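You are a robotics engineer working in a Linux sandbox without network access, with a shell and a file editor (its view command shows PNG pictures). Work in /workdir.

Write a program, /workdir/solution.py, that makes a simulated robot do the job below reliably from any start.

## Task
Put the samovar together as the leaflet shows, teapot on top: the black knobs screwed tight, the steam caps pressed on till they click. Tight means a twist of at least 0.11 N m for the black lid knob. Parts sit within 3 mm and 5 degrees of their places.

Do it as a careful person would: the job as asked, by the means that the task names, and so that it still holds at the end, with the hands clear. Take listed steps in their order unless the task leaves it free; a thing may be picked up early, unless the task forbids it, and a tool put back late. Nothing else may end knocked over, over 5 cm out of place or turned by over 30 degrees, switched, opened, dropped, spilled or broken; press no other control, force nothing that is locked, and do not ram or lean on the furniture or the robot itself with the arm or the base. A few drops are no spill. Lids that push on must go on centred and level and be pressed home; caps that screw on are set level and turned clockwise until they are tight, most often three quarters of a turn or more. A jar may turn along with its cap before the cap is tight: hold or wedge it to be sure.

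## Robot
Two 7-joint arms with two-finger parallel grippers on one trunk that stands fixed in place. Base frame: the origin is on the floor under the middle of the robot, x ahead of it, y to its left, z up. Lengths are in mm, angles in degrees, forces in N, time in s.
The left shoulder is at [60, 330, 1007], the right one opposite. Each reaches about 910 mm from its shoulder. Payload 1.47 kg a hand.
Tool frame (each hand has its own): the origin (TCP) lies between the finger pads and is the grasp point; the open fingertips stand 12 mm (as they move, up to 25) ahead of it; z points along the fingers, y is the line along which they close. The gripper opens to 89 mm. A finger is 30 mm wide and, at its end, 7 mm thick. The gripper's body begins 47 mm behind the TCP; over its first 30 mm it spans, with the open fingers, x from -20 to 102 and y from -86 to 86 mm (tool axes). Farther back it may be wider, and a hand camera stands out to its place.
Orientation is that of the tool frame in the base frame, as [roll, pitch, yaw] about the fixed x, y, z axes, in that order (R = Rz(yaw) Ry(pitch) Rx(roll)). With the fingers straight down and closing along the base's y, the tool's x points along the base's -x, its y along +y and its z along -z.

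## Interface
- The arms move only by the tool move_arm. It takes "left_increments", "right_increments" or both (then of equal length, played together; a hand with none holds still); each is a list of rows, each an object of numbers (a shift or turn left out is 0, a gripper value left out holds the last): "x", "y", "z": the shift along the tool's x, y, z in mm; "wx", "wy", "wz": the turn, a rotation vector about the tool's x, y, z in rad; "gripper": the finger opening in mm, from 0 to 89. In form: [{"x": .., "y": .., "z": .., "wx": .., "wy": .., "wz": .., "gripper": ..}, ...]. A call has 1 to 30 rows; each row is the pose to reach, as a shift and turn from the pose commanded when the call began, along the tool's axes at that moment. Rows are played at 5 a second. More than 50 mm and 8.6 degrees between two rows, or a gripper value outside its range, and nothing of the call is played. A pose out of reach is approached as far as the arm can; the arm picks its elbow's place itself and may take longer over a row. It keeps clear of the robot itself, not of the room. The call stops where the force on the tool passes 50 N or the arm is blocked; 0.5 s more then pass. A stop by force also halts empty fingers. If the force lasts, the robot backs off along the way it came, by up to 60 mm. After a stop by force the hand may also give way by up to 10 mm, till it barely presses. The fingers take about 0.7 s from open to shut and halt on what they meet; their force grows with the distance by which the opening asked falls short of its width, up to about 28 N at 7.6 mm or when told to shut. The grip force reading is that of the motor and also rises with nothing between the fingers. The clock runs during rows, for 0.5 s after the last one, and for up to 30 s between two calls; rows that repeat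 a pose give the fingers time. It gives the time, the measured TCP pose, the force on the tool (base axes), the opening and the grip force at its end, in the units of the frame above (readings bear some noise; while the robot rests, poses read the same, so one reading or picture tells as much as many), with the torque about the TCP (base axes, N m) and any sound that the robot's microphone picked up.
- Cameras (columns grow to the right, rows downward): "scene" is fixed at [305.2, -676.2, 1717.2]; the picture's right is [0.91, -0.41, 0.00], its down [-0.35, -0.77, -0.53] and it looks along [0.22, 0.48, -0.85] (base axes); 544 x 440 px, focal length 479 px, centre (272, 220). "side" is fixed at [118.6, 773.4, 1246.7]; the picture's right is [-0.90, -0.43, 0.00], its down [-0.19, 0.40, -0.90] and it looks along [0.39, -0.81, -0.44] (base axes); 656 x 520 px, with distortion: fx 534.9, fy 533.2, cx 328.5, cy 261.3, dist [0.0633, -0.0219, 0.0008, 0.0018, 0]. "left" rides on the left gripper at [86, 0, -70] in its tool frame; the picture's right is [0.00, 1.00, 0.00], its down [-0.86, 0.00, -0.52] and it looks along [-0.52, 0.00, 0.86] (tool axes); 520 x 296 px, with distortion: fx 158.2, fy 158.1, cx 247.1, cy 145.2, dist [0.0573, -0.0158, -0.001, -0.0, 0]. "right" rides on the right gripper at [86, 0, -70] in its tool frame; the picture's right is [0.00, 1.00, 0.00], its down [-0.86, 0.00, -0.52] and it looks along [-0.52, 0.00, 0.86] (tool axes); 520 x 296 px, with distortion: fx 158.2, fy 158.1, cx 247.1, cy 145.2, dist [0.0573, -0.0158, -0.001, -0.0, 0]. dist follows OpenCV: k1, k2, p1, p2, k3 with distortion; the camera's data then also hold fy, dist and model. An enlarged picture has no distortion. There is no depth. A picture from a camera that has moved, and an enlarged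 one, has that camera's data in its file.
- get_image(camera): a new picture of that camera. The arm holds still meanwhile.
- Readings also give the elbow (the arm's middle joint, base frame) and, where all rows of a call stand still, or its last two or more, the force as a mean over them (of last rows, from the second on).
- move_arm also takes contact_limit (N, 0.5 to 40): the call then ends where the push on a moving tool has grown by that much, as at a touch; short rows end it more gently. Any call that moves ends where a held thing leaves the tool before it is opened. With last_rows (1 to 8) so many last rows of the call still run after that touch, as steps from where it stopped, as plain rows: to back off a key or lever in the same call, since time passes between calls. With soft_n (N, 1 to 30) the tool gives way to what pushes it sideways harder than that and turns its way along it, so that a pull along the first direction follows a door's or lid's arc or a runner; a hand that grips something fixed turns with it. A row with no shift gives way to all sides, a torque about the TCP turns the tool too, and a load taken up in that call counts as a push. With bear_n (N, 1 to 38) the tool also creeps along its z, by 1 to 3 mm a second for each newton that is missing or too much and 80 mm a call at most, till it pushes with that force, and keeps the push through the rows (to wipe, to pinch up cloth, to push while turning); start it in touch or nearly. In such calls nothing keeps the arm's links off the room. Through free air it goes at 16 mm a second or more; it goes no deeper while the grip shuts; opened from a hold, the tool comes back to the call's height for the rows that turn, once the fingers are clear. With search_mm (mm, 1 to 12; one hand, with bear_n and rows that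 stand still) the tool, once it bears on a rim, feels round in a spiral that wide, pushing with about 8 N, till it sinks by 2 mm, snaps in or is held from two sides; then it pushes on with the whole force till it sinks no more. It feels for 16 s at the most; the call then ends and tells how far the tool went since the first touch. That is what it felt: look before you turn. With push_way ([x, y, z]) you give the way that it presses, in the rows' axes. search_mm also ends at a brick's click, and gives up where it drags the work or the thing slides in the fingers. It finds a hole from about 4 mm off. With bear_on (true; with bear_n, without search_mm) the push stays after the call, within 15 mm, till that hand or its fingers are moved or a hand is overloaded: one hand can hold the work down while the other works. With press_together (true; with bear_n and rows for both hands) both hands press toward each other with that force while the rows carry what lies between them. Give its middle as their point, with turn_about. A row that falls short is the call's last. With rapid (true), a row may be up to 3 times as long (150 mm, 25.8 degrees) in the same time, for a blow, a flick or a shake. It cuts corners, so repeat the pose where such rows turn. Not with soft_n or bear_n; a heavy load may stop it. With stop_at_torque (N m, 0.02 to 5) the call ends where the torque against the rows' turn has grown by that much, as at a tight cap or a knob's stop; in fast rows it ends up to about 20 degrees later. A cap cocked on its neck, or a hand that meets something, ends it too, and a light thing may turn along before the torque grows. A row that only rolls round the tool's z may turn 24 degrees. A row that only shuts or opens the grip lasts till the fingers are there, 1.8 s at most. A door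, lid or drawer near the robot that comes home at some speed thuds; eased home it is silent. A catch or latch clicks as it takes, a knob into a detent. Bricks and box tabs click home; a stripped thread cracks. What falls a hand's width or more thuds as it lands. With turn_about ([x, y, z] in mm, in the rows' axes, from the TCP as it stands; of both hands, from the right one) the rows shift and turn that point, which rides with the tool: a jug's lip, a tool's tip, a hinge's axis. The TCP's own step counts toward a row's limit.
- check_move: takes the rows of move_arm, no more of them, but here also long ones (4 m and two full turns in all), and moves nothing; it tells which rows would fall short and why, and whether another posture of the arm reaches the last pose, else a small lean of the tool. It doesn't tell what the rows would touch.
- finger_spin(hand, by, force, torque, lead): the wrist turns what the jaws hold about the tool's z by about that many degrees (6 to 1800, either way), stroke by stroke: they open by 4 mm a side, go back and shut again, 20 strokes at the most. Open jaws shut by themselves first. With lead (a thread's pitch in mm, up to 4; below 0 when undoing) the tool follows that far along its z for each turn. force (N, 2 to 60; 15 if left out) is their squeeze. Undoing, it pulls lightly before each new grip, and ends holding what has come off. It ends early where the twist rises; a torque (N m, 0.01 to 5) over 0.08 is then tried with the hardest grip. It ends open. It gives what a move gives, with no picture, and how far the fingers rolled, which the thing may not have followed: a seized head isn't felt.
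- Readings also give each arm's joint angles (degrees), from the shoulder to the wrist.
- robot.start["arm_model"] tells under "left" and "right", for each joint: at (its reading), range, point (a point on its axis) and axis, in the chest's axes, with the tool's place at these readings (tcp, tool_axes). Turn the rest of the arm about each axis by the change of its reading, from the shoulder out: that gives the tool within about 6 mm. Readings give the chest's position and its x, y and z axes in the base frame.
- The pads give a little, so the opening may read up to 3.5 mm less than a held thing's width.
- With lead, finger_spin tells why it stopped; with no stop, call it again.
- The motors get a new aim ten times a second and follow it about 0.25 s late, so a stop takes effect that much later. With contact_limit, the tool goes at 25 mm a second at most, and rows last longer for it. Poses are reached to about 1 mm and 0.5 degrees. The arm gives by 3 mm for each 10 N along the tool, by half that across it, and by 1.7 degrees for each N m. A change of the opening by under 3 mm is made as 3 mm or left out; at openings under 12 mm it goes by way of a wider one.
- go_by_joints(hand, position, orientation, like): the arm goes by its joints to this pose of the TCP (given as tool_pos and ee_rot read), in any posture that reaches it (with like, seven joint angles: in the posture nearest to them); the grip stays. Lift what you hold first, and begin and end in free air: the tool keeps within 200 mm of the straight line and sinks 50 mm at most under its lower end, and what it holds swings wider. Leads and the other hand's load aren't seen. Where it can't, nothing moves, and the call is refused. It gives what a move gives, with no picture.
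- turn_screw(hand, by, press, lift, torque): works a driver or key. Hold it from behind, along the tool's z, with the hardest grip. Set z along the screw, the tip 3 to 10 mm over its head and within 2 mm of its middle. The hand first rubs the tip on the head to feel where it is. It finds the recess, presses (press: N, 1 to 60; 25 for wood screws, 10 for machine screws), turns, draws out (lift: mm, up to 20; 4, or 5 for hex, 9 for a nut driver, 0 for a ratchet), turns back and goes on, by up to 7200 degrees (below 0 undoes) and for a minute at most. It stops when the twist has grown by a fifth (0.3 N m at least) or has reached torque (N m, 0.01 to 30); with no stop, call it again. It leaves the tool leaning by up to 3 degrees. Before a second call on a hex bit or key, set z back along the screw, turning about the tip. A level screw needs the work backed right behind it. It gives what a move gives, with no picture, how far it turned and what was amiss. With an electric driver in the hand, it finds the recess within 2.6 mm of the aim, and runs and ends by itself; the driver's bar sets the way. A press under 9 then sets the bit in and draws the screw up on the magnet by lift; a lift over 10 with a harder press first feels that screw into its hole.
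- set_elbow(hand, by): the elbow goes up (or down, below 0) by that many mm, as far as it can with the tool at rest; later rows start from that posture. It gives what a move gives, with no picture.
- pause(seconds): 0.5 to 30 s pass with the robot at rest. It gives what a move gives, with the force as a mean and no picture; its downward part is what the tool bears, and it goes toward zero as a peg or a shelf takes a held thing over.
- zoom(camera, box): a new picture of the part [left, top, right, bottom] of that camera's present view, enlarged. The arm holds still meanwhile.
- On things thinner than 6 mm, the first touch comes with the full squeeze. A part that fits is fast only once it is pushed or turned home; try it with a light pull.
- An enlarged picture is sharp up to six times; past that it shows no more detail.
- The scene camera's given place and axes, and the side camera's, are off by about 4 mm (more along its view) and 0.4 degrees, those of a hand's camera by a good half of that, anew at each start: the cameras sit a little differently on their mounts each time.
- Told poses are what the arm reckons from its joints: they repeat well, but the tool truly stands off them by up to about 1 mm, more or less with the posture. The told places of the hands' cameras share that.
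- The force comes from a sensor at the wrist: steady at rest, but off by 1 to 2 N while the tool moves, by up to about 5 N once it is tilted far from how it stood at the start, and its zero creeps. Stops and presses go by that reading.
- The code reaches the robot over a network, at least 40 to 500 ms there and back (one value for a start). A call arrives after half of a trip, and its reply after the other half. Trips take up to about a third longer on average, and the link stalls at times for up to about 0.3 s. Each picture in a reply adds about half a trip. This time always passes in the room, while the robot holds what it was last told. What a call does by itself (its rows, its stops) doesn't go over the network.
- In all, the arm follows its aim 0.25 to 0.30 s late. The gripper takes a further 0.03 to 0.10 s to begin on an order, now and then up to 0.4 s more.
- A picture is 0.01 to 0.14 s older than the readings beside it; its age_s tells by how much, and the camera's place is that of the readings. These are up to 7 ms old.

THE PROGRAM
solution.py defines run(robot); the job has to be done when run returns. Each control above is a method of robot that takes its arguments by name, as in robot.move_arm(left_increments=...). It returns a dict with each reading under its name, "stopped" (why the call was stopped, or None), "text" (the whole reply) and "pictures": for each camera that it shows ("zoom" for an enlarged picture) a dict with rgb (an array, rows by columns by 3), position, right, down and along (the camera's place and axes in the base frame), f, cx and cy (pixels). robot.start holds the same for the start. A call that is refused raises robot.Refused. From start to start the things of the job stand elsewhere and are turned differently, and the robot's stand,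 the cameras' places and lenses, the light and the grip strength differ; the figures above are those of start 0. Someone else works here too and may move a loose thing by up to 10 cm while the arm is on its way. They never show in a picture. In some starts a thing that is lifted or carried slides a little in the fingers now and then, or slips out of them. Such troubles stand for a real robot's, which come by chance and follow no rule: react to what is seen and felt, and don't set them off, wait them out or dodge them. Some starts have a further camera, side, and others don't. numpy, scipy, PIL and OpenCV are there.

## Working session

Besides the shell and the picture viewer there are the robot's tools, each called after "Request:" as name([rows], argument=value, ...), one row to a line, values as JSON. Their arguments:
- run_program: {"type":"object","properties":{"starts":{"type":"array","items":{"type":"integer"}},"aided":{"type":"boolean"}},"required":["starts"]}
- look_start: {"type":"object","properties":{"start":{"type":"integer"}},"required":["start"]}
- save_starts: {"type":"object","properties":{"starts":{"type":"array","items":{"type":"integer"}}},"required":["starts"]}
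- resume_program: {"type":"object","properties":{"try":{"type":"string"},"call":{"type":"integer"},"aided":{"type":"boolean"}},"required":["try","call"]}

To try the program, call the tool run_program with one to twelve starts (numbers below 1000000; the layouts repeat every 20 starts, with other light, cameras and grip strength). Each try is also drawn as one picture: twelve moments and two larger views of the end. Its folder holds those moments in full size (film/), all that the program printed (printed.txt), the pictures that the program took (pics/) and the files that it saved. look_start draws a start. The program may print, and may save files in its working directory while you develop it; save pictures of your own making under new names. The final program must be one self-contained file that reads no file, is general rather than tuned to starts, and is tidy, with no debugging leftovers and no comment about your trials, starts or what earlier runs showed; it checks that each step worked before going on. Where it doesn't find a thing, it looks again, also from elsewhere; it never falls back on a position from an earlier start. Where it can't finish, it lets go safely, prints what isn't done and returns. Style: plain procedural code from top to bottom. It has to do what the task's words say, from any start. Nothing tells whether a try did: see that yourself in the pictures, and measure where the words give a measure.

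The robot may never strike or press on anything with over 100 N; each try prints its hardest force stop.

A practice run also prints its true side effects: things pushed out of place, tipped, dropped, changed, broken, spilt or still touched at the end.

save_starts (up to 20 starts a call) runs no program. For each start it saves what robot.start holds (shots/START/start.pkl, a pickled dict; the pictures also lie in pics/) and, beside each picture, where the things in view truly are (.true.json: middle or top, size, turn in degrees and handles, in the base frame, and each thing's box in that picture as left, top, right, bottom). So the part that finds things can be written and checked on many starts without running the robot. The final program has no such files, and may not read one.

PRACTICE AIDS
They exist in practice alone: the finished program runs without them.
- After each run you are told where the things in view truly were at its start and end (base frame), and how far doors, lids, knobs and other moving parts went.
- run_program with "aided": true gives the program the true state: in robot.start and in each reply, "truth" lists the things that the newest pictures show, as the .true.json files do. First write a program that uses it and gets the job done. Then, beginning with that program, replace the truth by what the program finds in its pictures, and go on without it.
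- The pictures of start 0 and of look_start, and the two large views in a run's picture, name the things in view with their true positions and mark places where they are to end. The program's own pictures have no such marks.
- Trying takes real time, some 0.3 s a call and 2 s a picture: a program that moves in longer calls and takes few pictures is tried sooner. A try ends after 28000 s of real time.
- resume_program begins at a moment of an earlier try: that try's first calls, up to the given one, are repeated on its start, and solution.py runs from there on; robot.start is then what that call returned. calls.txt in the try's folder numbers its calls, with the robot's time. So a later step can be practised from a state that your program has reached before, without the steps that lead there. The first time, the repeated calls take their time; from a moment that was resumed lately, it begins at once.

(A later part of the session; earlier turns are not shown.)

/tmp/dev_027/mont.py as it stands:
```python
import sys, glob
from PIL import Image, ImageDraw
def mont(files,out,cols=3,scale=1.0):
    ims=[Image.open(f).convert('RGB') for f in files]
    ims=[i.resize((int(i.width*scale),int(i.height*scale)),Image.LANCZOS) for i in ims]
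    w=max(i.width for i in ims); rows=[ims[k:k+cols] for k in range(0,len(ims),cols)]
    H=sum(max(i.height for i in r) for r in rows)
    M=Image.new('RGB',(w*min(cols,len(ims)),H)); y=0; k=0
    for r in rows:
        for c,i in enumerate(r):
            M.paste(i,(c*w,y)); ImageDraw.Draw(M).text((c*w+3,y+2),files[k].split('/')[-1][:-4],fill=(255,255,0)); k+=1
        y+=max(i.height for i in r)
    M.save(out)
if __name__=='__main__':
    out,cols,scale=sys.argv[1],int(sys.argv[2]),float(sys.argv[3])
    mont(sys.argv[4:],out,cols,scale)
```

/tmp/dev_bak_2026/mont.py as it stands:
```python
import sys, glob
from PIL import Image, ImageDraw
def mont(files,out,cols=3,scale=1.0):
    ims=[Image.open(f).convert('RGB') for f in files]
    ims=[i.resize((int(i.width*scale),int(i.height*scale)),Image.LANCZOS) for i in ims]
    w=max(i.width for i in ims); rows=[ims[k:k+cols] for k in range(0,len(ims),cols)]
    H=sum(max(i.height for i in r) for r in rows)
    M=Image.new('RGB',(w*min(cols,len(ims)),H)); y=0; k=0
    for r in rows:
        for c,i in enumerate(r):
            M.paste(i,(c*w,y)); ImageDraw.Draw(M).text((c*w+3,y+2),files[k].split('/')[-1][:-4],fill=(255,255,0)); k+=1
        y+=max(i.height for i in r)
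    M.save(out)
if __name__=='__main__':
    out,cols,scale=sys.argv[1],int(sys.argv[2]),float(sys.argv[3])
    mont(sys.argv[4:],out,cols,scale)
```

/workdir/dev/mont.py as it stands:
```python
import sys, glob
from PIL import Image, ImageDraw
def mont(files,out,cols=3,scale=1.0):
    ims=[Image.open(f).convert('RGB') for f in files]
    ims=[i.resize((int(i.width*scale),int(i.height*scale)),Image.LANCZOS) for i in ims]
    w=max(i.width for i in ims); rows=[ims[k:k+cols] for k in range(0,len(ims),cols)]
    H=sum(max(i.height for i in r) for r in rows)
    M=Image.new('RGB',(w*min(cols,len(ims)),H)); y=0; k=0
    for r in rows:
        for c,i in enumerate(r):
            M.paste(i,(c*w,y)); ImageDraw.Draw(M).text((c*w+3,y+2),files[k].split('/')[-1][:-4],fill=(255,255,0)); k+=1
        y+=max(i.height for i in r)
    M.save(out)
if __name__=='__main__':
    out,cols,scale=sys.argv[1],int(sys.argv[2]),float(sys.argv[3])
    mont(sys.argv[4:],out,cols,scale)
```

```bash
cd /workdir && cat dev/b_parts.py && cat dev/hooks.py | head -120
```

```text
# ---------------------------------------------------------------- the parts; z = 0 is where each stands

ALONG_X = turn(y=90)
UPRIGHT_XZ = turn(x=90)

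TAP_AT = shift(-107.9, 0, 0)
STUDS = [shift(0, 48, 0), shift(0, -48, 0)]
VENTS = [shift(48, 0, 0), shift(-48, 0, 0)]

BOILER = [
    lathe("brass", [(0, 36.5), (42, 36.5), (29, 45.5), (29, 58.5), (48, 65), (62.5, 79), (71.3, 99), (72, 120),
                    (70.5, 145), (63.8, 171), (65, 172), (65, 175), (61.3, 175), (60.4, 172), (67, 145), (67, 99),
                    (62, 85), (48, 73), (35, 70), (24.5, 70), (24.5, 100), (28.5, 109.7), (25.9, 109.7), (22.4, 103),
                    (22.4, 70), (0, 70)]),
    lathe("brass", [(0, 67.5), (8, 67.5), (11.9, 71.4), (11.9, 99.4), (8.9, 99.4), (7.3, 97.8), (7.3, 75.2),
                    (0, 75.2)], TAP_AT),
    *rods("brass", [(-74, 0, 85.5), (-97, 0, 85.5)], 6.9),
    *rods("brass", [(-119, 0, 85.5), (-133, 0, 84.5), (-138.6, 0, 78.3), (-141, 0, 61)], 4.9),
    block("brass", (-54.3, 54.3), (-54.3, 54.3), (32.6, 36.5)),
    block("brass", (-54.3, 54.3), (-54.3, 54.3), (9.5, 12.6)),
    block("brass", (-52.8, -25.9), (-52.8, 52.8), (12.6, 32.6)),
    block("brass", (25.9, 52.8), (-52.8, 52.8), (12.6, 32.6)),
    *[item for x in (44, -44) for y in (44, -44) for item in rods("brass", [(x, y, 0), (x, y, 9.5)], 7)],
    *[item for side in (90, -90) for item in rods("brown", [(-21, side, 149), (21, side, 149)], 7)],
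]

SHAPES = {
    "boiler": BOILER,
    "plug": [lathe("brass", [(0, 0), (5.6, 0), (6.9, 1.3), (6.9, 24), (11, 24), (11, 26.8), (5, 29), (0, 29)]),
             prism("black", [(-4.5, 28.6), (4.5, 28.6), (16.6, 37.6), (18, 49.8), (9, 57.8), (-9, 57.8), (-18, 49.8),
                             (-16.6, 37.6)], -4.9, 4.9, UPRIGHT_XZ)],
    "pan": [block("black", (-63.8, 18.4), (-25.3, 25.3), (0, 2.1)),
            block("black", (-63.8, 18.4), (-25.3, -23.4), (2.1, 18.2)),
            block("black", (-63.8, 18.4), (23.4, 25.3), (2.1, 18.2)),
            block("black", (-63.8, -61.5), (-23.4, 23.4), (2.1, 18.2)),
            block("brass", (18.4, 21.3), (-29.8, 29.8), (0, 18.7)),
            *rods("brass", [(21.3, 0, 9.6), (43.4, 0, 9.6)], 3.7),
            lathe("black", [(0, 43.4), (5.8, 43.4), (8.2, 46.6), (8.2, 61.4), (5.6, 64.3), (0, 64.3)],
                  shift(z=9.6) @ ALONG_X)],
    "tube": [lathe("copper", [(20.6, 0), (21.85, 0), (21.85, 145), (20.6, 145)])],
    "basket": [lathe("black", [(0, 0), (15.8, 0), (18.6, 3), (18.6, 100.2), (21.4, 100.2), (21.4, 112.1),
                               (16.8, 112.1), (16.8, 3), (0, 3)])],
    "lid": [lathe("brass", [(55, 0), (57.4, 0), (57.4, 7), (65.9, 7), (65.9, 9), (48, 10.5), (26.9, 11), (25.9, 30),
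                            (22.3, 30), (22.3, 8.3), (55, 7)]),
            *[lathe("steel", [(0, 10), (3, 10), (3, 19.8), (1.9, 21.2), (0, 21.2)], at) for at in STUDS],
            *[lathe("brass", [(0, 10), (4, 10), (4, 17.9), (2.9, 19.1), (0, 19.1)], at) for at in VENTS]],
    "knob": [lathe("black", [(0, 0), (6.9, 0), (6.9, 10.8), (11.5, 13.8), (11.5, 23.8), (8, 26.8), (0, 26.8)])],
    "cap": [lathe("copper", [(0, 0), (8, 0), (8, 11.7), (3.7, 14.8), (0, 14.8)])],
    "crown": [lathe("brass", [(22.3, 0), (25.9, 0), (25.9, 28), (35.7, 35.6), (42.5, 49.9), (38.9, 49.9),
                              (30.9, 40.9), (30.9, 36), (22.3, 36)])],
    "teapot": [lathe("green", [(0, 0), (28.8, 0), (28.8, 6.2), (37.6, 14.2), (41.2, 24), (41.1, 33), (37, 43.8),
                               (27.5, 52.9), (27.5, 62.9), (25.2, 62.9), (25.2, 49), (0, 49)]),
               *rods("green", [(42, 0, 25), (54.2, 0, 32.7)], 6),
               *rods("green", [(54.2, 0, 32.7), (58.6, 0, 47.1)], 4.9),
               *rods("green", [(58.6, 0, 47.1), (67.6, 0, 57)], 3.7),
               *rods("green", [(-36, 0, 45.6), (-55.9, 0, 49.7), (-63.5, 0, 45.2), (-65.5, 0, 37), (-63.7, 0, 29.6),
                               (-58.6, 0, 25.9), (-43, 0, 22)], 3.8)],
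    "strainer": [lathe("steel", [(0, 0), (19, 0), (23.2, 4.9), (23.2, 33.9), (26.45, 33.9), (26.45, 43.9),
                                 (21.8, 43.9), (21, 5), (0, 2)])],
    "teapot lid": [lathe("green", [(0, 0), (19.2, 0), (20.5, 6.8), (26.4, 6.8), (26.4, 8.8), (18, 11), (5.1, 13.5),
                                   (0, 13.5)]),
                   lathe("black", [(0, 13.5), (5.1, 13.5), (7.95, 17.7), (7.95, 26.7), (5, 29.7), (0, 29.7)])],
    "ring": [lathe("brown", [(7, 0), (21, 0), (21, 16), (7, 16)])],
    "leaflet": [prism("paper", [(0, 0), (190, 0), (185, 265)], -210, 210, UPRIGHT_XZ)],
}

CLOUDS = {name: surface(solids, 12 if name == "leaflet" else 5) for name, solids in SHAPES.items()}
HEIGHTS = {name: cloud[:, 2].max() for name, cloud in CLOUDS.items()}

# A thing looks the same after 1 / symmetry of a turn.
ROUND = 24
SYMMETRY = dict.fromkeys(SHAPES, ROUND) | {"boiler": 1, "pan": 1, "teapot": 1, "leaflet": 1, "plug": 2, "lid": 2}

# ---- development hooks
import os,builtins
LOG=open('log.txt','w',buffering=1)
def print(*a):
    builtins.print(*a,file=LOG)
    if str(a[0]).startswith(('ERROR','Not done','Trouble','Done')): builtins.print(str(a[0])[:110],*a[1:])
DEV=SimpleNamespace(joints=[],n=0,calls=0,views=[],truth=[],label='')
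STD={'stopped','text','pictures','truth','time_s','chest position','chest axes'}
class Proxy:
    def __init__(s,r): s.r=r; s.start=r.start; s.Refused=r.Refused
    def __getattr__(s,name):
        f=getattr(s.r,name)
        def g(**kw):
            r=f(**kw); DEV.calls+=1; DEV.last=r
            if r.get('truth') is not None and name in('zoom','get_image'): DEV.truth=r['truth']
            if 'left_tool_pos' in r:
                h='left' if 'left_increments' in kw or kw.get('hand')=='left' else 'right' if 'right_increments' in kw or kw.get('hand')=='right' else (cell.working.hand if cell.working else 'left')
                DEV.joints.append((DEV.calls,name,h,r[h+'_tool_pos'],r[h+'_ee_rot'],r[h+'_joint angles'],r[h+'_elbow'],r['time_s']))
                rows=kw.get(h+'_increments',[]); opt={k:v for k,v in kw.items() if 'incr' not in k}
                extra={k:v for k,v in r.items() if k not in STD and not k.startswith(('head pan','left_','right_','left j','right j','stopped in'))}
                if opt.get('seconds')==0.5: pass
                elif name!='zoom' and set(opt)-{'stop_at_torque'} or r['stopped'] or extra or name!='move_arm' and name!='zoom':
                    print(f"    #{DEV.calls} t{r['time_s']:.0f} {name} {h} n{len(rows)} {opt} p{r[h+'_tool_pos']} F{r.get(h+'_mean force',r[h+'_contact_force'])} T{r[h+'_torque']} o{r[h+'_opening']} g{r[h+'_grip_force']}",(r['stopped'] or '').split('; the commanded')[0].replace('the force on the tool changed by as much as was asked','touch')[:200],extra or '',*([r[h+'_joint angles'],r[h+'_elbow']] if name=='set_elbow' else []))
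            return r
        return g
_fit=fit; _bf=best_fit
def strip(view): return {k:v for k,v in view.items() if k not in('slopes','edge maps','kinds','arm')}|{'hand name':view['arm'].hand,'tint':view['arm'].tint}
def log_fit(who,view,solids,pose,p,share,screens):
    DEV.n+=1; d=difference(pose,p)
    print(f"  fit{DEV.n} #{DEV.calls} {who} {DEV.label} share {share:.2f} d{d} -> {desc(p)}")
    overlay(view,[(solids,p,screens)],1,f"{DEV.n} {who} {DEV.label} {share:.2f}").save(f'fit{DEV.n:03d}.jpg',quality=88)
    DEV.views.append((DEV.n,who,DEV.label,strip(view),pose,p,cell.working.pose if cell.working else None))
def fit(view,solids,pose,freedom,screens=(),search=0.0,about=None):
    p,share=_fit(view,solids,pose,freedom,screens,search,about)
    who=sys._getframe(1).f_code.co_name
    if who not in('fit_mount','<listcomp>','<genexpr>'): log_fit(who,view,solids,pose,p,share,screens)
    return p,share
def best_fit(view,solids,poses,*a):
    p,share=_bf(view,solids,poses,*a); who=sys._getframe(1).f_code.co_name
    if who!='true_spin' or len(poses)>1: log_fit(who,view,solids,poses[0],p,share,a[1])
    return p,share
_lf=look_for
def look_for(thing,views,fallen=False):
    t=time.time(); _lf(thing,views,fallen); print('  look_for',thing.name,len(views),fallen,'NONE' if thing.missing else desc(thing.pose)+' L%.0f'%lean(thing.pose),'%.0fs'%(time.time()-t))
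    if len(views)<3 and views:
        DEV.n+=1; sheet([overlay(v,[] if thing.missing else [(SHAPES[thing.name],thing.pose)],1,f'{DEV.n} examine') for v in views],f'fit{DEV.n:03d}.jpg')
        DEV.views.append((DEV.n,'examine',thing.name,[strip(v) for v in views],thing.pose,[(t.name,t.pose) for t in accounted(thing)],cell.top))
_ts=take_stock
def take_stock(views,fallen):
    before=[(t.name,t.pose,t.missing,t.fitted,t.seated) for t in cell.things]
    _ts(views,fallen); DEV.n+=1; print(f'  stock{DEV.n} #{DEV.calls} missing',[t.name for t in cell.things if t.missing])
    sheet([overlay(v,[(SHAPES[t.name],t.pose) for t in accounted()],1) for v in views[-8:]],f'fit{DEV.n:03d}.jpg',1570)
    DEV.views.append((DEV.n,'stock',fallen,[strip(v) for v in views],before,cell.top,None))
_take=take
def take(move):
    DEV.label=move.thing.name; print('STEP',move.thing.name,'final' if move.goal.host else 'relay','seated'*move.thing.seated,move.arm.hand,desc(move.start@move.grip.pose),desc(move.end@move.grip.pose),move.arm.joints.round(),'real %.0f'%(time.time()-DEV.t0))
    _take(move)
_ds=do_step
def do_step(task):
    i=[t is task for t in LEAFLET].index(True); save_state(i); r=_ds(task); show_truth(task.name); return r
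_rec=recover
def recover(move,goal):
    print('  recover #%d'%DEV.calls); _rec(move,goal)
_fa=find_aloft
def find_aloft(name,views,goal,known):
    t=time.time(); p=_fa(name,views,goal,known); DEV.n+=1
    print(f'  aloft{DEV.n} #{DEV.calls}',name,len(views),'NONE' if p is None else desc(inverse(cell.boiler.pose)@p)+' L%.0f'%lean(p),'%.0fs'%(time.time()-t)); show_truth(name)
    solids=[item for thing in known if thing.fitted for item in posed(SHAPES[thing.name],thing.pose)]
    sheet([overlay(v,[] if p is None else [(SHAPES[name],p,solids)],1,f'{DEV.n} aloft {name}') for v in views],f'fit{DEV.n:03d}.jpg')
    DEV.views.append((DEV.n,'aloft',name,[strip(v) for v in views],p,[(t.name,t.pose,t.fitted) for t in known],(cell.top,cell.table,cell.boiler.pose,{k:v for k,v in vars(goal).items() if k not in('step','fasten')})))
    return p
_st=screw_tight
def screw_tight(arm):
    n=DEV.calls; _st(arm); print('  tight after',DEV.calls-n,'calls',arm.torque,arm.force)
def save_state(tag):
    st={k:v for k,v in vars(cell).items() if k!='robot'}
    pickle.dump((st,DEV.calls),open(f'state_{tag}.pkl','wb')); print(f'  == state {tag} at call {DEV.calls}')
def load_state(robot,path):
    st,DEV.calls=pickle.load(open(path,'rb')); vars(cell).update(st); cell.robot=robot; cell.heard=''; note(robot.start)
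def show_truth(*names):
    for t in DEV.truth:
        if NAMES.get(t['name']) in names: print('     truth',NAMES[t['name']],t['centre'],'yaw',t['yaw'],'tilt',t['tilt'],t['foot_top_z'])
_fm=fit_mount
def fit_mount(views,boiler):
    m,p,s=_fm(views,boiler); print('  fit_mount',len(views),'views share %.2f'%s,difference(np.eye(4),m),desc(p))
    DEV.views.append((0,'mount','',[strip(view) for view in views],m,p,None))
    return m,p,s
_ca=caught
def caught(arm,goal,hanging):
    z=arm.pose[2,3]; f=(hanging-steady_force(arm))@goal.way; r=_ca(arm,goal,hanging); print(f'  caught {goal.name} {r} pull {f:.2f} lowered {z-arm.pose[2,3]:.1f}'); return r
```

```bash
cd /workdir && sed -n 129,283p runs/029_start104/log.txt | grep -v "caught" | cut -c1-190 | awk 'NR<14 || (NR>50 && NR<90) || NR>118'
```

```text
  == state 8 at call 389
STEP cap final  left [328.2 434.8 771.3 | az 19.0 lean 16.0] [496.7 90.4 949.8 | az 179.4 lean 16.0] [ -0.  37.  38.  66. -18.  90.  33.] real 1010
  fit56 #392 locate cap share 0.82 d[-1.1  -0.45 -0.1   0.    0.    0.  ] -> [325.7 433.9 739.9 | az 19.0 lean 0.0]
    #394 t743 move_arm left n2 {'contact_limit': 3} p[327.2, 433.9, 771.0] F[0.3, 0.3, 0.4] T[-0.05, 0.04, 0.0] o31.8 g0.1  
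  fit57 #397 check_hold cap share 0.72 d[ 0.43  0.06  0.58 -0.1   0.49  0.08] -> [326.1 433.5 786.3 | az 19.1 lean 0.5]
  fit58 #400 sight cap share 0.58 d[ 0.23  0.08 -0.44  0.    0.    3.04] -> [546.3 90.0 922.6 | az 3.0 lean 0.0]
  fit59 #401 check_hold cap share 0.66 d[-0.29  0.    0.1   0.1   0.37 -0.11] -> [497.0 90.4 942.6 | az 179.2 lean 0.4]
    #404 t760 move_arm left n3 {'contact_limit': 4} p[497.4, 88.6, 957.1] F[0.0, 0.3, 0.5] T[0.0, 0.07, 0.0] o16.1 g27.6 stopped in row 2 (left hand): touch 
  fit60 #407 check_hold cap share 0.59 d[ 0.36 -0.   -0.32 -0.05  0.29  0.05] -> [498.8 88.7 926.6 | az -177.6 lean 0.3]
  fit61 #412 sight cap share 0.57 d[ 1.41  0.61 -0.22  0.    0.   -2.51] -> [547.7 90.6 922.8 | az -2.5 lean 0.0]
  fit62 #413 check_hold cap share 0.68 d[ 0.04  0.01  0.02  0.06 -0.11 -0.07] -> [498.9 88.1 942.3 | az -177.7 lean 0.3]
    #416 t771 move_arm left n3 {'contact_limit': 4} p[498.9, 90.0, 956.4] F[0.1, 0.3, 0.3] T[-0.05, 0.05, -0.02] o16.1 g28.2 stopped in row 2 (left hand): touch 
  fit63 #419 check_hold cap share 0.63 d[-0.58  0.04  0.11 -0.08  3.98  0.12] -> [499.4 90.1 925.9 | az -180.0 lean 4.1]
    #521 t872 move_arm left n1 {'contact_limit': 12} p[488.2, 86.7, 970.2] F[0.2, -0.1, -0.1] T[0.01, 0.05, 0.0] o16.1 g27.9  
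  fit90 #524 check_hold cap share 0.65 d[1.33 0.75 0.25 0.39 1.77 1.09] -> [328.8 434.9 785.1 | az 20.0 lean 1.6]
    #526 t882 move_arm left n5 {'contact_limit': 2} p[333.8, 436.6, 783.7] F[-0.1, 0.6, 0.0] T[-0.06, 0.03, 0.08] o16.1 g28.0 stopped in row 2 (left hand): touch 
  look_for cap 8 True [291.2 438.6 754.2 | az 161.0 lean 36.0] L144 1s
  look_for cap 2 True [290.6 437.3 754.2 | az 178.8 lean 35.6] L144 1s
  stock92 #551 missing []
STEP cap relay  left [305.0 437.0 769.2 | az -1.2 lean 12.0] [401.5 566.1 767.6 | az -60.0 lean 61.0] [-56. -27.  21. 151.  19.  69.  23.] real 1228
  fit93 #553 locate cap share 0.82 d[-0.86 -0.1  -0.82 -0.85 -0.52 -0.6 ] -> [289.8 437.2 753.4 | az 178.8 lean 36.2]
    #555 t937 move_arm left n2 {'contact_limit': 3} p[304.7, 437.6, 768.9] F[0.1, -0.3, 0.1] T[0.04, 0.02, -0.01] o28.7 g0.0  
  fit94 #558 check_hold cap share 0.84 d[-0.36  0.09  0.1   0.4   0.34  1.2 ] -> [297.6 437.7 798.1 | az 179.7 lean 35.8]
    #559 t941 move_arm left n10 {} p[344.9, 473.0, 813.9] F[-0.1, -0.1, 0.2] T[0.02, -0.01, 0.01] o0.0 g22.7 stopped in row 5 (left hand): the held thing left the tool 
Trouble with the steam cap: stopped in row 5 (left hand): the held thing left the tool
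  recover #559
    #560 t942 pause left n0 {'seconds': 1} p[344.9, 472.9, 813.9] F[-0.02, 0.0, 0.03] T[-0.01, 0.02, 0.0] o0.0 g23.2  
  look_for cap 8 True [346.1 441.4 740.0 | az -4.0 lean 0.0] L0 1s
  look_for cap 2 True [349.1 440.1 754.2 | az -20.2 lean 35.8] L144 1s
  stock96 #583 missing []
STEP cap relay  left [335.3 445.2 766.3 | az 159.8 lean 0.0] [401.9 432.5 767.6 | az 90.0 lean 61.0] [-67. -19.  36. 142.  20.  68.  22.] real 1270
  fit97 #585 locate cap share 0.95 d[ 0.55  0.31 -0.68 -2.46  0.8   1.87] -> [349.6 440.5 753.5 | az -20.2 lean 35.8]
    #587 t996 move_arm left n2 {'contact_limit': 3} p[336.3, 445.8, 765.9] F[0.6, -0.2, 0.4] T[0.03, 0.07, -0.01] o28.7 g0.0 stopped in row 2 (left hand): touch 
Trouble with the steam cap: the fingers met something
  recover #587
    #588 t997 pause left n0 {'seconds': 1} p[336.2, 445.8, 765.9] F[0.7, -0.24, 0.53] T[0.01, 0.09, -0.01] o28.7 g0.0  
    #589 t1000 move_arm left n2 {'contact_limit': 12} p[336.4, 448.6, 819.7] F[0.6, 0.0, -0.1] T[0.01, 0.11, 0.0] o28.7 g0.1  
  look_for cap 8 True [345.1 442.1 740.0 | az 0.0 lean 0.0] L0 1s
  look_for cap 2 True [349.0 440.5 754.2 | az -17.3 lean 36.2] L144 1s
  stock99 #612 missing []
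STEP cap relay  left [334.9 444.8 766.3 | az 162.7 lean 0.0] [401.7 433.0 767.6 | az 90.0 lean 61.0] [-80. -23.  48. 142.  26.  70.  17.] real 1313
  fit100 #615 locate cap share 0.96 d[ 0.63  0.01 -0.58 -1.34 -0.1   0.92] -> [349.6 440.5 753.6 | az -17.2 lean 35.7]
    #617 t1057 move_arm left n2 {'contact_limit': 3} p[335.7, 444.6, 765.7] F[0.4, 0.8, -0.2] T[-0.13, 0.08, 0.0] o29.0 g0.1  
  fit101 #620 check_hold cap share 0.77 d[-0.1   0.39  0.41 -0.19 -0.05  0.96] -> [349.4 442.2 799.2 | az -16.2 lean 35.9]
    #622 t1065 set_elbow left n0 {'hand': 'left', 'by': 176.78216376270575} p[383.2, 438.1, 811.6] F[0.5, 0.4, -0.7] T[0.02, 0.08, 0.05] o16.1 g27.7   [-84.4, -15.5, 88.1, 153.9, -45.3, 40.0
  fit102 #624 check_hold cap share 0.74 d[-0.1  -0.39  1.61  1.44 -0.04  0.01] -> [401.8 436.0 795.6 | az 89.0 lean 81.6]
    #626 t1069 move_arm left n5 {'contact_limit': 2} p[401.8, 434.2, 765.8] F[0.4, 0.5, 0.2] T[0.04, 0.01, 0.02] o16.1 g27.6 stopped in row 5 (left hand): touch 
  look_for cap 2 True [402.9 437.6 748.2 | az -88.8 lean 89.3] L91 0s
STEP cap relay  left [402.7 445.2 770.2 | az 91.2 lean 12.0] [410.4 437.7 767.6 | az 90.0 lean 61.0] [-128.   21.  107.  133.  -11.   65.   51.] real 1348
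    #635 t1089 go_by_joints left n0 {'hand': 'left', 'position': [303.2, 621.8, 1099.5], 'orientation': [179.6, 0.0, 50.00000000000002], 'like': [-50, -25, 0, 115, 0, 88, 0]} p[303.1, 622.1,
  fit104 #638 locate cap share 0.77 d[-0.23 -0.67 -0.72  0.42  0.01 -0.41] -> [402.7 436.9 747.5 | az -89.4 lean 89.7]
    #640 t1096 move_arm left n2 {'contact_limit': 3} p[402.1, 444.5, 769.5] F[0.1, 0.4, -0.2] T[-0.04, 0.04, -0.01] o28.7 g0.0  
    #720 t1228 move_arm left n2 {'contact_limit': 3} p[472.2, 320.0, 768.3] F[0.0, 0.6, -0.1] T[-0.08, 0.03, 0.02] o29.0 g0.0  
  fit121 #723 check_hold cap share 0.68 d[-0.13 -0.23  0.4   0.34 -0.27 -0.33] -> [470.8 317.9 791.6 | az 113.3 lean 89.8]
  fit122 #728 check_hold cap share 0.77 d[ 0.38  0.71  0.13  0.14 -0.23 -0.07] -> [471.1 291.5 794.8 | az -120.0 lean 17.4]
    #730 t1243 move_arm left n5 {'contact_limit': 2} p[478.1, 303.8, 765.4] F[-0.3, 1.0, 0.0] T[-0.12, 0.04, 0.1] o16.1 g27.7 stopped in row 5 (left hand): touch 
  look_for cap 2 True [470.1 290.2 740.0 | az -120.1 lean 0.0] L0 1s
STEP cap final  left [468.6 287.5 769.9 | az -120.1 lean 8.0] [495.6 84.5 948.4 | az -160.1 lean 8.0] [ 10.   4. -10. 122.  11.  66.  33.] real 1511
  fit124 #739 locate cap share 0.77 d[ 0.09  0.39 -0.11  0.    0.    0.  ] -> [470.2 290.5 739.9 | az -120.1 lean 0.0]
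    #741 t1266 move_arm left n2 {'contact_limit': 3} p[468.6, 287.6, 770.0] F[0.1, 0.3, -0.1] T[-0.04, 0.03, 0.01] o32.5 g0.1  
  fit125 #744 check_hold cap share 0.69 d[ 0.19  0.56 -0.32  0.26 -0.2   0.04] -> [470.9 291.0 785.2 | az -120.1 lean 0.4]
  fit126 #746 sight cap share 0.53 d[-0.4   0.06 -0.2   0.    0.   -3.38] -> [546.0 89.7 922.8 | az -3.4 lean 0.0]
  fit127 #747 check_hold cap share 0.73 d[-0.43 -0.23  0.39 -0.23  0.18  0.13] -> [497.9 84.7 942.5 | az -160.1 lean 0.2]
    #750 t1277 move_arm left n3 {'contact_limit': 4} p[495.1, 87.2, 955.1] F[0.1, 0.3, -0.1] T[-0.05, 0.06, 0.0] o16.1 g28.3 stopped in row 3 (left hand): touch 
    #753 t1282 move_arm left n11 {'contact_limit': 24} p[494.8, 87.7, 948.9] F[-6.1, 5.1, 15.2] T[0.04, 0.16, -0.01] o16.1 g27.4  {'heard': 'snap'}
  fit128 #757 seen_pose cap share 0.76 d[-0.09  0.37  0.13  0.18 -0.06 -0.  ] -> [497.9 88.8 918.7 | az -163.5 lean 0.2]
  fit129 #760 check_plug cap share 0.66 d[-0.08  0.61 -0.11 -0.02 -0.41 -0.94] -> [436.4 90.2 815.5 | az 89.1 lean 0.4]
  == state 9 at call 760
```

```bash
cd /workdir && sed -n 82,145p runs/029_start94/log.txt | grep -v "caught" | cut -c1-170; python dev/mont.py pics/m.png 2 1 runs/029_start94/fit066.jpg runs/029_start94/fit100.jpg
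```

```text
  == state 4 at call 185
STEP lid final  right [497.2 160.2 779.3 | az -28.4 lean 8.0] [593.7 -61.1 947.3 | az 60.4 lean 8.0] [-14. -22. -28. 113. -10.  86.  10.] real 478
  fit32 #190 locate lid share 0.91 d[-0.42  0.36  0.08  0.    0.   -0.11] -> [498.7 159.5 740.9 | az -88.5 lean 0.0]
    #192 t419 move_arm right n2 {'contact_limit': 3} p[497.1, 160.8, 779.7] F[0.4, -0.3, 0.5] T[0.05, 0.08, 0.0] o67.9 g0.1  
  fit33 #195 check_hold lid share 0.91 d[ 0.45 -0.26  0.35 -0.08 -0.09 -0.04] -> [499.0 158.8 785.7 | az -88.5 lean 0.1]
  fit34 #198 sight lid share 0.57 d[ 0.07 -1.4  -0.24  0.    0.    0.  ] -> [594.8 -60.6 967.6 | az 0.0 lean 0.0]
  fit35 #200 check_hold lid share 0.84 d[-0.03 -0.08  0.07 -0.02  0.08  0.03] -> [594.8 -60.1 983.4 | az 0.7 lean 0.1]
    #203 t440 move_arm right n9 {'contact_limit': 4} p[594.0, -62.3, 947.5] F[0.2, 0.1, 0.6] T[-0.05, -0.01, 0.0] o53.2 g28.0 stopped in row 9 (right hand): touch 
  fit36 #208 seen_pose lid share 0.90 d[-0.33 -0.14  0.05  0.   -0.1  -0.22] -> [594.5 -60.8 908.9 | az 0.2 lean 0.1]
  == state 5 at call 208
STEP knob final  left [363.3 317.1 778.1 | az -4.0 lean 8.0] [594.3 -3.1 956.6 | az 90.2 lean 8.0] [-63. -19.  10. 114.   4.  85.  -3.] real 534
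  fit37 #213 locate knob share 0.87 d[-0.11 -0.18 -0.18  0.    0.    0.  ] -> [353.5 317.6 740.7 | az -4.0 lean 0.0]
    #215 t464 move_arm left n2 {'contact_limit': 3} p[363.7, 316.4, 777.8] F[0.4, 0.0, 0.1] T[0.01, 0.04, 0.0] o38.8 g0.0  
  fit38 #218 check_hold knob share 0.82 d[ 0.39 -0.23  0.06 -0.07  0.34 -0.08] -> [353.4 317.0 786.2 | az -4.1 lean 0.6]
  fit39 #221 sight knob share 0.79 d[ 0.02  0.54 -0.29  0.    0.    0.16] -> [594.5 -60.2 923.6 | az 0.2 lean 0.0]
  fit40 #222 check_hold knob share 0.75 d[ 0.11 -0.03 -0.01  0.01 -0.23 -0.18] -> [593.8 -12.6 946.7 | az 90.2 lean 0.3]
    #225 t480 move_arm left n3 {'contact_limit': 4} p[594.1, -3.0, 959.6] F[0.3, 0.0, 0.5] T[-0.01, 0.07, -0.01] o22.8 g27.6 stopped in row 3 (left hand): touch 
    #280 t604 move_arm left n11 {'stop_at_torque': 0.06} p[589.9, -4.0, 956.6] F[-2.0, 1.9, 1.4] T[0.07, 0.01, -0.1] o22.8 g27.9 stopped in row 4 (left hand): the torque 
  tight after 57 calls [-0.02 -0.15  0.22] [ 5.7 -0.8  0. ]
  fit41 #286 sight knob share 0.67 d[-0.86  0.69 -0.16  0.    0.   -1.85] -> [593.6 -59.5 923.7 | az -1.9 lean 0.0]
    #288 t615 move_arm left n3 {'contact_limit': 10} p[591.0, -2.6, 957.0] F[3.39, -0.23, -0.01] T[0.02, 0.01, 0.08] o22.8 g27.7  
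  fit42 #290 sight knob share 0.67 d[ 0.33  0.61 -0.35  0.    0.    0.04] -> [594.0 -58.9 923.5 | az 0.0 lean 0.0]
  fit43 #293 seen_pose knob share 0.89 d[-0.07 -0.53  0.27 -0.16 -0.07  0.  ] -> [593.5 -11.5 919.6 | az 90.5 lean 0.2]
  == state 6 at call 293
STEP knob final  right [386.0 166.6 777.3 | az -67.0 lean 0.0] [594.4 -113.9 955.8 | az -89.5 lean 0.0] [-62. -19.  10. 114.   3.  85.  -3.] real 798
  fit44 #299 locate knob share 0.78 d[ 0.39 -1.05 -0.19  0.    0.    0.  ] -> [383.6 172.0 740.7 | az -67.0 lean 0.0]
    #301 t644 move_arm right n2 {'contact_limit': 3} p[385.7, 165.4, 777.0] F[0.5, -0.3, 1.1] T[0.05, 0.09, 0.0] o38.8 g0.0  
  fit45 #304 check_hold knob share 0.83 d[-0.47  1.27 -1.29 -0.05 -0.16  0.  ] -> [383.0 173.0 784.6 | az -67.0 lean 0.2]
  fit46 #307 sight knob share 0.78 d[-0.18 -0.46 -1.55  0.    0.    0.12] -> [593.8 -59.4 922.3 | az 0.1 lean 0.0]
  fit47 #308 check_hold knob share 0.77 d[ 0.02 -0.15  0.23  0.12 -0.04  0.  ] -> [594.6 -107.1 945.1 | az -89.6 lean 0.1]
    #311 t661 move_arm right n3 {'contact_limit': 4} p[594.9, -115.9, 964.1] F[0.2, -0.1, 0.7] T[0.06, 0.07, 0.0] o22.8 g28.4 stopped in row 2 (right hand): touch 
  fit48 #314 check_hold knob share 0.79 d[-0.03  0.09 -0.05  0.09  0.05 -0.  ] -> [594.8 -107.7 926.9 | az -89.6 lean 0.2]
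  fit49 #319 sight knob share 0.78 d[ 0.06 -0.31 -1.58  0.    0.    0.01] -> [593.9 -59.7 922.3 | az 0.0 lean 0.0]
  fit50 #320 check_hold knob share 0.75 d[ 0.02 -0.07  0.02 -0.14 -0.01  0.  ] -> [594.7 -108.1 944.0 | az -89.6 lean 0.1]
    #323 t675 move_arm right n3 {'contact_limit': 4} p[594.2, -115.4, 958.9] F[0.3, -0.5, 1.1] T[0.06, 0.12, -0.01] o22.8 g27.8 stopped in row 3 (right hand): touch 
    #378 t808 move_arm right n11 {'stop_at_torque': 0.06} p[598.3, -114.9, 956.0] F[1.9, -1.3, 1.2] T[0.08, 0.06, -0.11] o22.4 g27.9 stopped in row 3 (right hand): the to
  tight after 57 calls [0.08 0.07 0.2 ] [-2.7 -1.7  0.8]
  fit51 #384 sight knob share 0.62 d[ 1.9   0.35 -1.49  0.    0.   -2.49] -> [595.7 -59.3 922.4 | az -2.5 lean 0.0]
    #386 t819 move_arm right n3 {'contact_limit': 10} p[599.5, -114.4, 956.4] F[-0.41, -1.51, 0.76] T[0.08, 0.09, -0.01] o22.8 g27.1  
  fit52 #388 sight knob share 0.58 d[ 0.41  0.07 -1.1   0.    0.   -2.63] -> [596.2 -59.3 922.8 | az -2.6 lean 0.0]
    #390 t824 move_arm right n3 {'contact_limit': 10} p[601.6, -114.5, 956.2] F[-0.18, -0.65, 0.67] T[0.07, 0.08, 0.0] o22.8 g28.7  
  fit53 #392 sight knob share 0.67 d[-0.51 -0.52 -1.13  0.    0.    3.04] -> [595.6 -59.8 922.7 | az 3.0 lean 0.0]
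    #394 t830 move_arm right n3 {'contact_limit': 10} p[598.7, -114.5, 956.1] F[-0.12, -0.74, 0.93] T[0.1, 0.16, 0.04] o22.8 g28.1  
  fit54 #396 sight knob share 0.59 d[-0.12  0.24 -1.22  0.    0.    3.27] -> [595.5 -59.6 922.6 | az 3.3 lean 0.0]
    #398 t835 move_arm right n3 {'contact_limit': 10} p[596.2, -114.7, 956.4] F[0.21, -0.57, 0.61] T[0.07, 0.13, 0.06] o22.8 g28.1  
  fit55 #401 seen_pose knob share 0.96 d[-2.05  0.29 -0.87 -0.06 -0.03  0.  ] -> [593.8 -107.3 918.5 | az -89.6 lean 0.1]
  == state 7 at call 401
STEP cap final  left [423.6 348.0 772.1 | az 94.0 lean 16.0] [642.1 -59.2 950.6 | az 0.4 lean 16.0] [-50. -19.  -0. 114.   0.  85.   0.] real 1080
    #404 t850 go_by_joints right n0 {'hand': 'right', 'position': [304.8, -621.6, 1101.1], 'orientation': [179.8, 0.2000000000000003, -49.800000000000004], 'like': [-50, 
  fit56 #406 locate cap share 0.80 d[ 0.24 -0.38 -0.04  0.    0.    0.  ] -> [423.8 349.0 740.8 | az 94.0 lean 0.0]
    #408 t858 move_arm left n2 {'contact_limit': 3} p[424.3, 347.5, 771.8] F[0.3, -0.4, -0.1] T[0.05, 0.03, 0.01] o32.5 g0.1  
  fit57 #411 check_hold cap share 0.73 d[ 0.04  0.35 -0.5  -0.29  0.18 -0.24] -> [424.1 349.8 785.8 | az 93.8 lean 0.3]
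  fit58 #414 sight cap share 0.95 d[-0.21 -0.45 -0.5   0.    0.   -2.56] -> [595.3 -60.0 923.4 | az -2.6 lean 0.0]
  fit59 #415 check_hold cap share 0.69 d[ 0.29  0.01  0.33  0.01 -0.39 -0.01] -> [642.8 -60.1 944.5 | az 0.6 lean 0.2]
    #418 t874 move_arm left n3 {'contact_limit': 4} p[641.2, -61.1, 951.7] F[0.1, -0.2, 0.6] T[0.03, 0.04, 0.02] o16.1 g28.0 stopped in row 3 (left hand): touch 
    #421 t879 move_arm left n7 {'contact_limit': 24} p[641.4, -61.3, 950.4] F[-2.7, 3.8, 11.1] T[0.18, 0.12, 0.01] o16.1 g28.0  {'heard': 'snap'}
  fit60 #425 seen_pose cap share 0.75 d[ 0.24 -0.22  0.29 -0.01  0.06 -0.  ] -> [643.5 -62.0 919.7 | az -2.2 lean 0.1]
  == state 8 at call 425
```

View /workdir/pics/m.png

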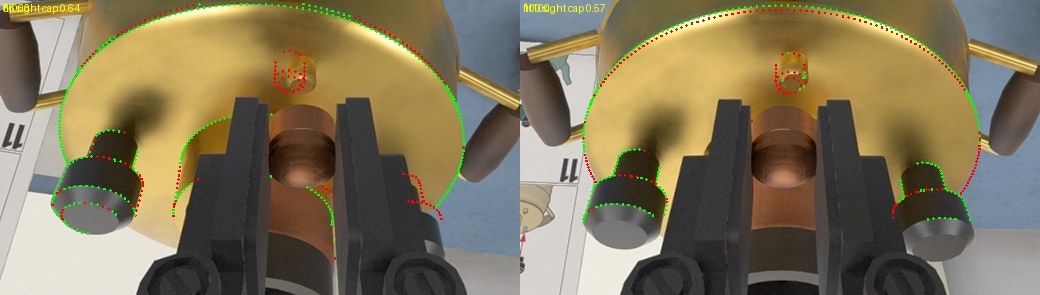

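```bash
cd /workdir && python dev/mont.py pics/m.png 3 1 runs/029_start94/fit05{1,2,3,4,5,8}.jpg
```

```text
(no output)
```

View /workdir/pics/m.png

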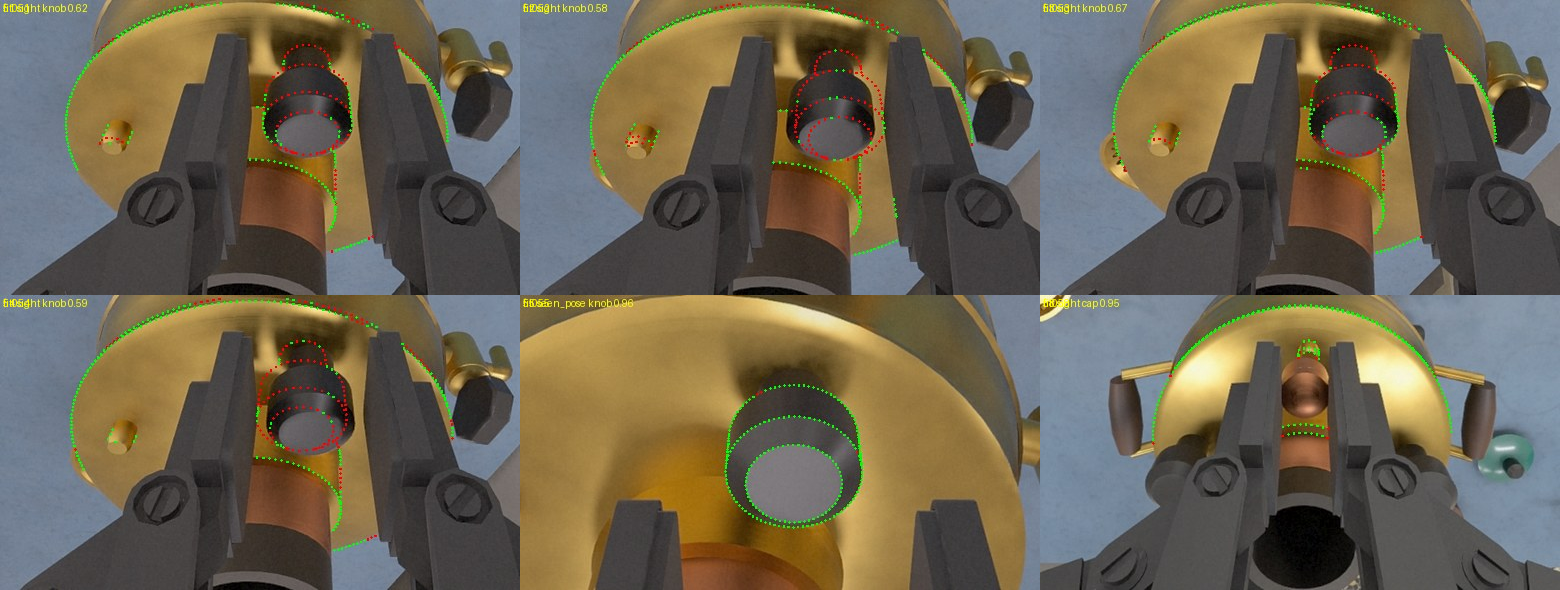

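```bash
cd /workdir && cat dev/c_fit.py
```

```text
# ---------------------------------------------------------------- fitting shapes to pictures

def project(view, points):
    """Pixel places (column, row) of points, and their depths."""
    local = place(inverse(view["camera"]), points)
    depth = local[..., 2]
    x, y = local[..., 0] / np.maximum(depth, 1), local[..., 1] / np.maximum(depth, 1)
    if view.get("dist") is not None:
        k1, k2, p1, p2, _ = view["dist"]
        square = np.minimum(x * x + y * y, 4)
        radial = 1 + k1 * square + k2 * square ** 2
        x, y = (x * radial + 2 * p1 * x * y + p2 * (square + 2 * x * x),
                y * radial + p1 * (square + 2 * y * y) + 2 * p2 * x * y)
    return np.stack([view["cx"] + view["f"] * x, view["cy"] + view.get("fy", view["f"]) * y], -1) - 0.5, depth


def in_picture(view, pixels, margin=0):
    rows, columns = view["rgb"].shape[:2]
    return ((pixels >= margin) & (pixels <= np.array([columns, rows]) - 1 - margin)).all(-1)


def sample(image, pixels):
    flat = pixels.reshape(-1, 2).astype(np.float32)
    flat = np.vstack([flat, np.zeros((-len(flat) % 512, 2), np.float32)]).reshape(-1, 512, 2)
    values = cv2.remap(image, flat, None, cv2.INTER_LINEAR)
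    return values.reshape(-1, *image.shape[2:])[:pixels[..., 0].size].reshape(pixels.shape[:-1] + image.shape[2:])


def slopes(view):
    """The picture's colour slopes along its columns and rows, in units of its grain."""
    if "slopes" not in view:
        image = cv2.GaussianBlur(np.sqrt(view["rgb"].astype(np.float32) + 8), (0, 0), 1.0)
        both = cv2.Sobel(image, cv2.CV_32F, 1, 0), cv2.Sobel(image, cv2.CV_32F, 0, 1)
        grain = max(float(np.percentile(np.linalg.norm(both[0], axis=2), 40)), 0.12)
        view["slopes"] = both[0] / grain, both[1] / grain
    return view["slopes"]


def edge_strength(view, pixels, normals):
    """How clearly (0 to 1) an edge with the given normal runs through each pixel."""
    by_column, by_row = (sample(image, pixels) for image in slopes(view))
    across = np.linalg.norm(by_column * normals[..., :1] + by_row * normals[..., 1:], axis=-1)
    along = np.linalg.norm(by_row * normals[..., :1] - by_column * normals[..., 1:], axis=-1)
    return np.maximum(across - along, 0)


def edges_in_view(view, solids, pose, screens=(), spacing=5.0):
    """The visible edge points of solids at a pose (own frame), with their pixels and picture normals."""
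    back = inverse(pose)
    eye = place(back, view["camera"][:3, 3])
    middle = solids[0]["at"][:3, 3] + [0, 0, bounds(solids[0])[1][2]]
    points, ways = visible_edges(solids, eye, spacing * length(eye - middle) / view["f"], posed(screens, back))
    pixels, depth = project(view, place(pose, points))
    way = project(view, place(pose, points + 0.2 * ways))[0] - pixels
    size = np.linalg.norm(way, axis=1)
    keep = (depth > 20) & (size > 0.04 * view["f"] / np.maximum(depth, 20)) & in_picture(view, pixels, 3)
    return points[keep], pixels[keep], (way[:, ::-1] * [1, -1])[keep] / size[keep, None]


def match_edges(view, pixels, normals, reach):
    """For each expected edge pixel, the offset along its normal of the edge in the picture, and a weight."""
    offsets = np.arange(-reach, reach + 0.25, 0.5)
    spots = pixels[:, None] + offsets[:, None] * normals[:, None]
    along = normals[:, None, ::-1] * [1, -1]
    strength = sum(edge_strength(view, spots + step * along, normals[:, None]) for step in (-1.5, 0, 1.5)) / 3
    middle = strength[:, 1:-1]
    peaks = (middle >= strength[:, :-2]) & (middle > strength[:, 2:])
    merit = peaks * middle / (middle + 4) * np.exp(-(offsets[1:-1] / reach) ** 2)
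    best, each = merit.argmax(1) + 1, np.arange(len(pixels))
    before, top, after = strength[each, best - 1], strength[each, best], strength[each, best + 1]
    fine = (0.25 * (before - after) / np.minimum(before - 2 * top + after, -1e-6)).clip(-0.25, 0.25)
    return offsets[best] + fine, (merit.max(1) > 0) * top ** 2 / (top ** 2 + 9)


def best_slide(view, pixels, normals, reach):
    """The slide in the picture, up to reach pixels, that lays the expected edges on real ones; and its merit."""
    if "edge maps" not in view:
        rows, columns = view["rgb"].shape[:2]
        grid = np.stack(np.meshgrid(np.arange(columns), np.arange(rows)), -1)
        maps = [edge_strength(view, grid, np.array([np.cos(angle), np.sin(angle)], np.float32))
                for angle in np.arange(8) * np.pi / 8]
        view["edge maps"] = [cv2.GaussianBlur(each ** 2 / (each ** 2 + 16), (0, 0), 1.2) for each in maps]
    reach = int(reach) + 1
    maps = [np.pad(each, reach) for each in view["edge maps"]]
    kinds = np.round(np.arctan2(normals[:, 1], normals[:, 0]) / (np.pi / 8)).astype(int) % 8
    total = np.zeros((2 * reach + 1, 2 * reach + 1), np.float32)
    for kind, (column, row) in zip(kinds, np.round(pixels).astype(int)):
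        total += maps[kind][row:row + 2 * reach + 1, column:column + 2 * reach + 1]
    row, column = np.unravel_index(total.argmax(), total.shape)
    return np.array([column, row]) - reach, total.max() / max(len(pixels), 30)


def adjust(views, solids, poses_of, freedom, screens=(), first=0.0):
    """Find the values for which poses_of(values), one pose of the solids for each view, lays them on their
    edges. freedom: how far from zero each value is likely to be. Gives the values and the share of edges found."""
    freedom = np.array(freedom, float)
    nudges = np.diag(freedom)[freedom > 0]
    scaled, share = (first / freedom.clip(1e-9))[freedom > 0], 0.0
    for reach in (7, 5, 3.5, 2.5, 2.5):
        poses = poses_of(scaled @ nudges)
        nudged = [poses_of(scaled @ nudges + 0.01 * nudge) for nudge in nudges]
        effects, offsets, weights = [], [], []
        for index, view in enumerate(views):
            points, pixels, normals = edges_in_view(view, solids, poses[index], screens)
            if len(points) < 12:
                continue
            offset, weight = match_edges(view, pixels, normals, reach)
            slides = np.array([project(view, place(each[index], points))[0] - pixels for each in nudged])
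            effects.append((slides * normals).sum(2).T * 100)
            offsets.append(offset)
            weights.append(weight)
        if not effects:
            return scaled @ nudges, 0.0
        effect, offset, weight = np.vstack(effects), np.concatenate(offsets), np.concatenate(weights)
        step = np.zeros(len(nudges))
        for _ in range(6):
            trust = weight / (1 + ((offset - effect @ step) / (0.3 * reach)) ** 2) ** 2 / 4
            step = np.linalg.solve(effect.T @ (effect * trust[:, None]) + np.eye(len(step)),
                                   effect.T @ (offset * trust) - scaled)
        scaled = scaled + step
        share = float((weight * (abs(offset - effect @ step) < 1.3)).mean())
    return scaled @ nudges, share


def fit(view, solids, pose, freedom, screens=(), search=0.0, about=None):
    """Lay solids on their edges in a picture. freedom: how far the pose may be off along and about the axes of
    the frame about; search: how far (mm) to look round first. Gives the pose and the share of edges found."""
    about = shift(*pose[:3, 3]) if about is None else about
    first = np.zeros(6)

    def varied(step):
        return about @ moved(np.eye(4), first + step) @ inverse(about) @ pose

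    if search:
        points, pixels, normals = edges_in_view(view, solids, pose, screens)
        if len(points) < 12:
            return pose, 0.0
        middle = place(pose, points.mean(0))
        pixel, depth = project(view, middle)
        slide = best_slide(view, pixels, normals, search * view["f"] / depth)[0]
        effect = (project(view, middle + (about[:3, :3] * freedom[:3]).T * 0.01)[0] - pixel).T * 100
        first[:3] = np.linalg.solve(effect.T @ effect + np.eye(3) * 0.1, effect.T @ slide) * freedom[:3]
    step, share = adjust([view], solids, lambda values: [varied(values)], freedom, screens)
    return varied(step), share


def best_fit(view, solids, poses, *arguments):
    """The best of the fits from several first guesses."""
    return max((fit(view, solids, pose, *arguments) for pose in poses), key=lambda result: result[1])


def true_spin(view, name, pose, screens):
    """The round body of the lid or the teapot fits however it is turned: go by what stands out from it."""
    if name not in ("lid", "teapot"):
        return pose
    features, cover = SHAPES[name][1:], list(screens) + posed(SHAPES[name][:1], pose)
    for angles in [0], range(0, 360 // SYMMETRY[name], 4):
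        poses = [pose @ turn(z=angle) for angle in angles]
        found, share = best_fit(view, features, poses, (0, 0, 0, 0, 0, 2), cover, 0, pose)
        if share > 0.45:
            return found
    return pose


def fit_mount(views, boiler):
    """From views of the boiler from several sides: how the camera really sits on its mount, and the boiler."""
    def poses_of(values):
        mount, pose = moved(np.eye(4), values[:6]), moved(boiler, np.r_[values[6:9], 0, 0, values[9]])
        return [view["camera"] @ inverse(view["camera"] @ mount) @ shift(*slack) @ pose
                for view, slack in zip(views, values[10:].reshape(-1, 3))]

    def misses(scaled):
        pixels = [project(view, place(pose, marks))[0] - project(view, place(seen, marks))[0]
                  for view, pose, seen in zip(views, poses_of(np.r_[scaled * freedom[:10], no_slack]), found)]
        return np.r_[np.ravel(pixels) / 2, scaled]

    marks, no_slack = [(0, 0, 175), (-110, 0, 100), (0, 0, 100)], np.zeros(3 * len(views))
    freedom = np.r_[2.5, 2.5, 5, [0.25] * 3, 20, 20, 0.7, 3, no_slack + 0.3]
    share, values = 0.0, np.zeros(len(freedom))
    for angle in (0, 0, -4, 4):
        found = [fit(view, BOILER, pose @ turn(z=angle), (5, 5, 5, 0, 0, 1), search=12)[0]
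                 for view, pose in zip(views, poses_of(values))]
        rough = np.r_[least_squares(misses, np.zeros(10), loss="soft_l1").x * freedom[:10], no_slack]
        fine, fine_share = adjust(views, BOILER, poses_of, freedom, first=rough)
        if fine_share > share:
            values, share = fine, fine_share
    return moved(np.eye(4), values[:6]), moved(boiler, np.r_[values[6:9], 0, 0, values[9]]), share
```

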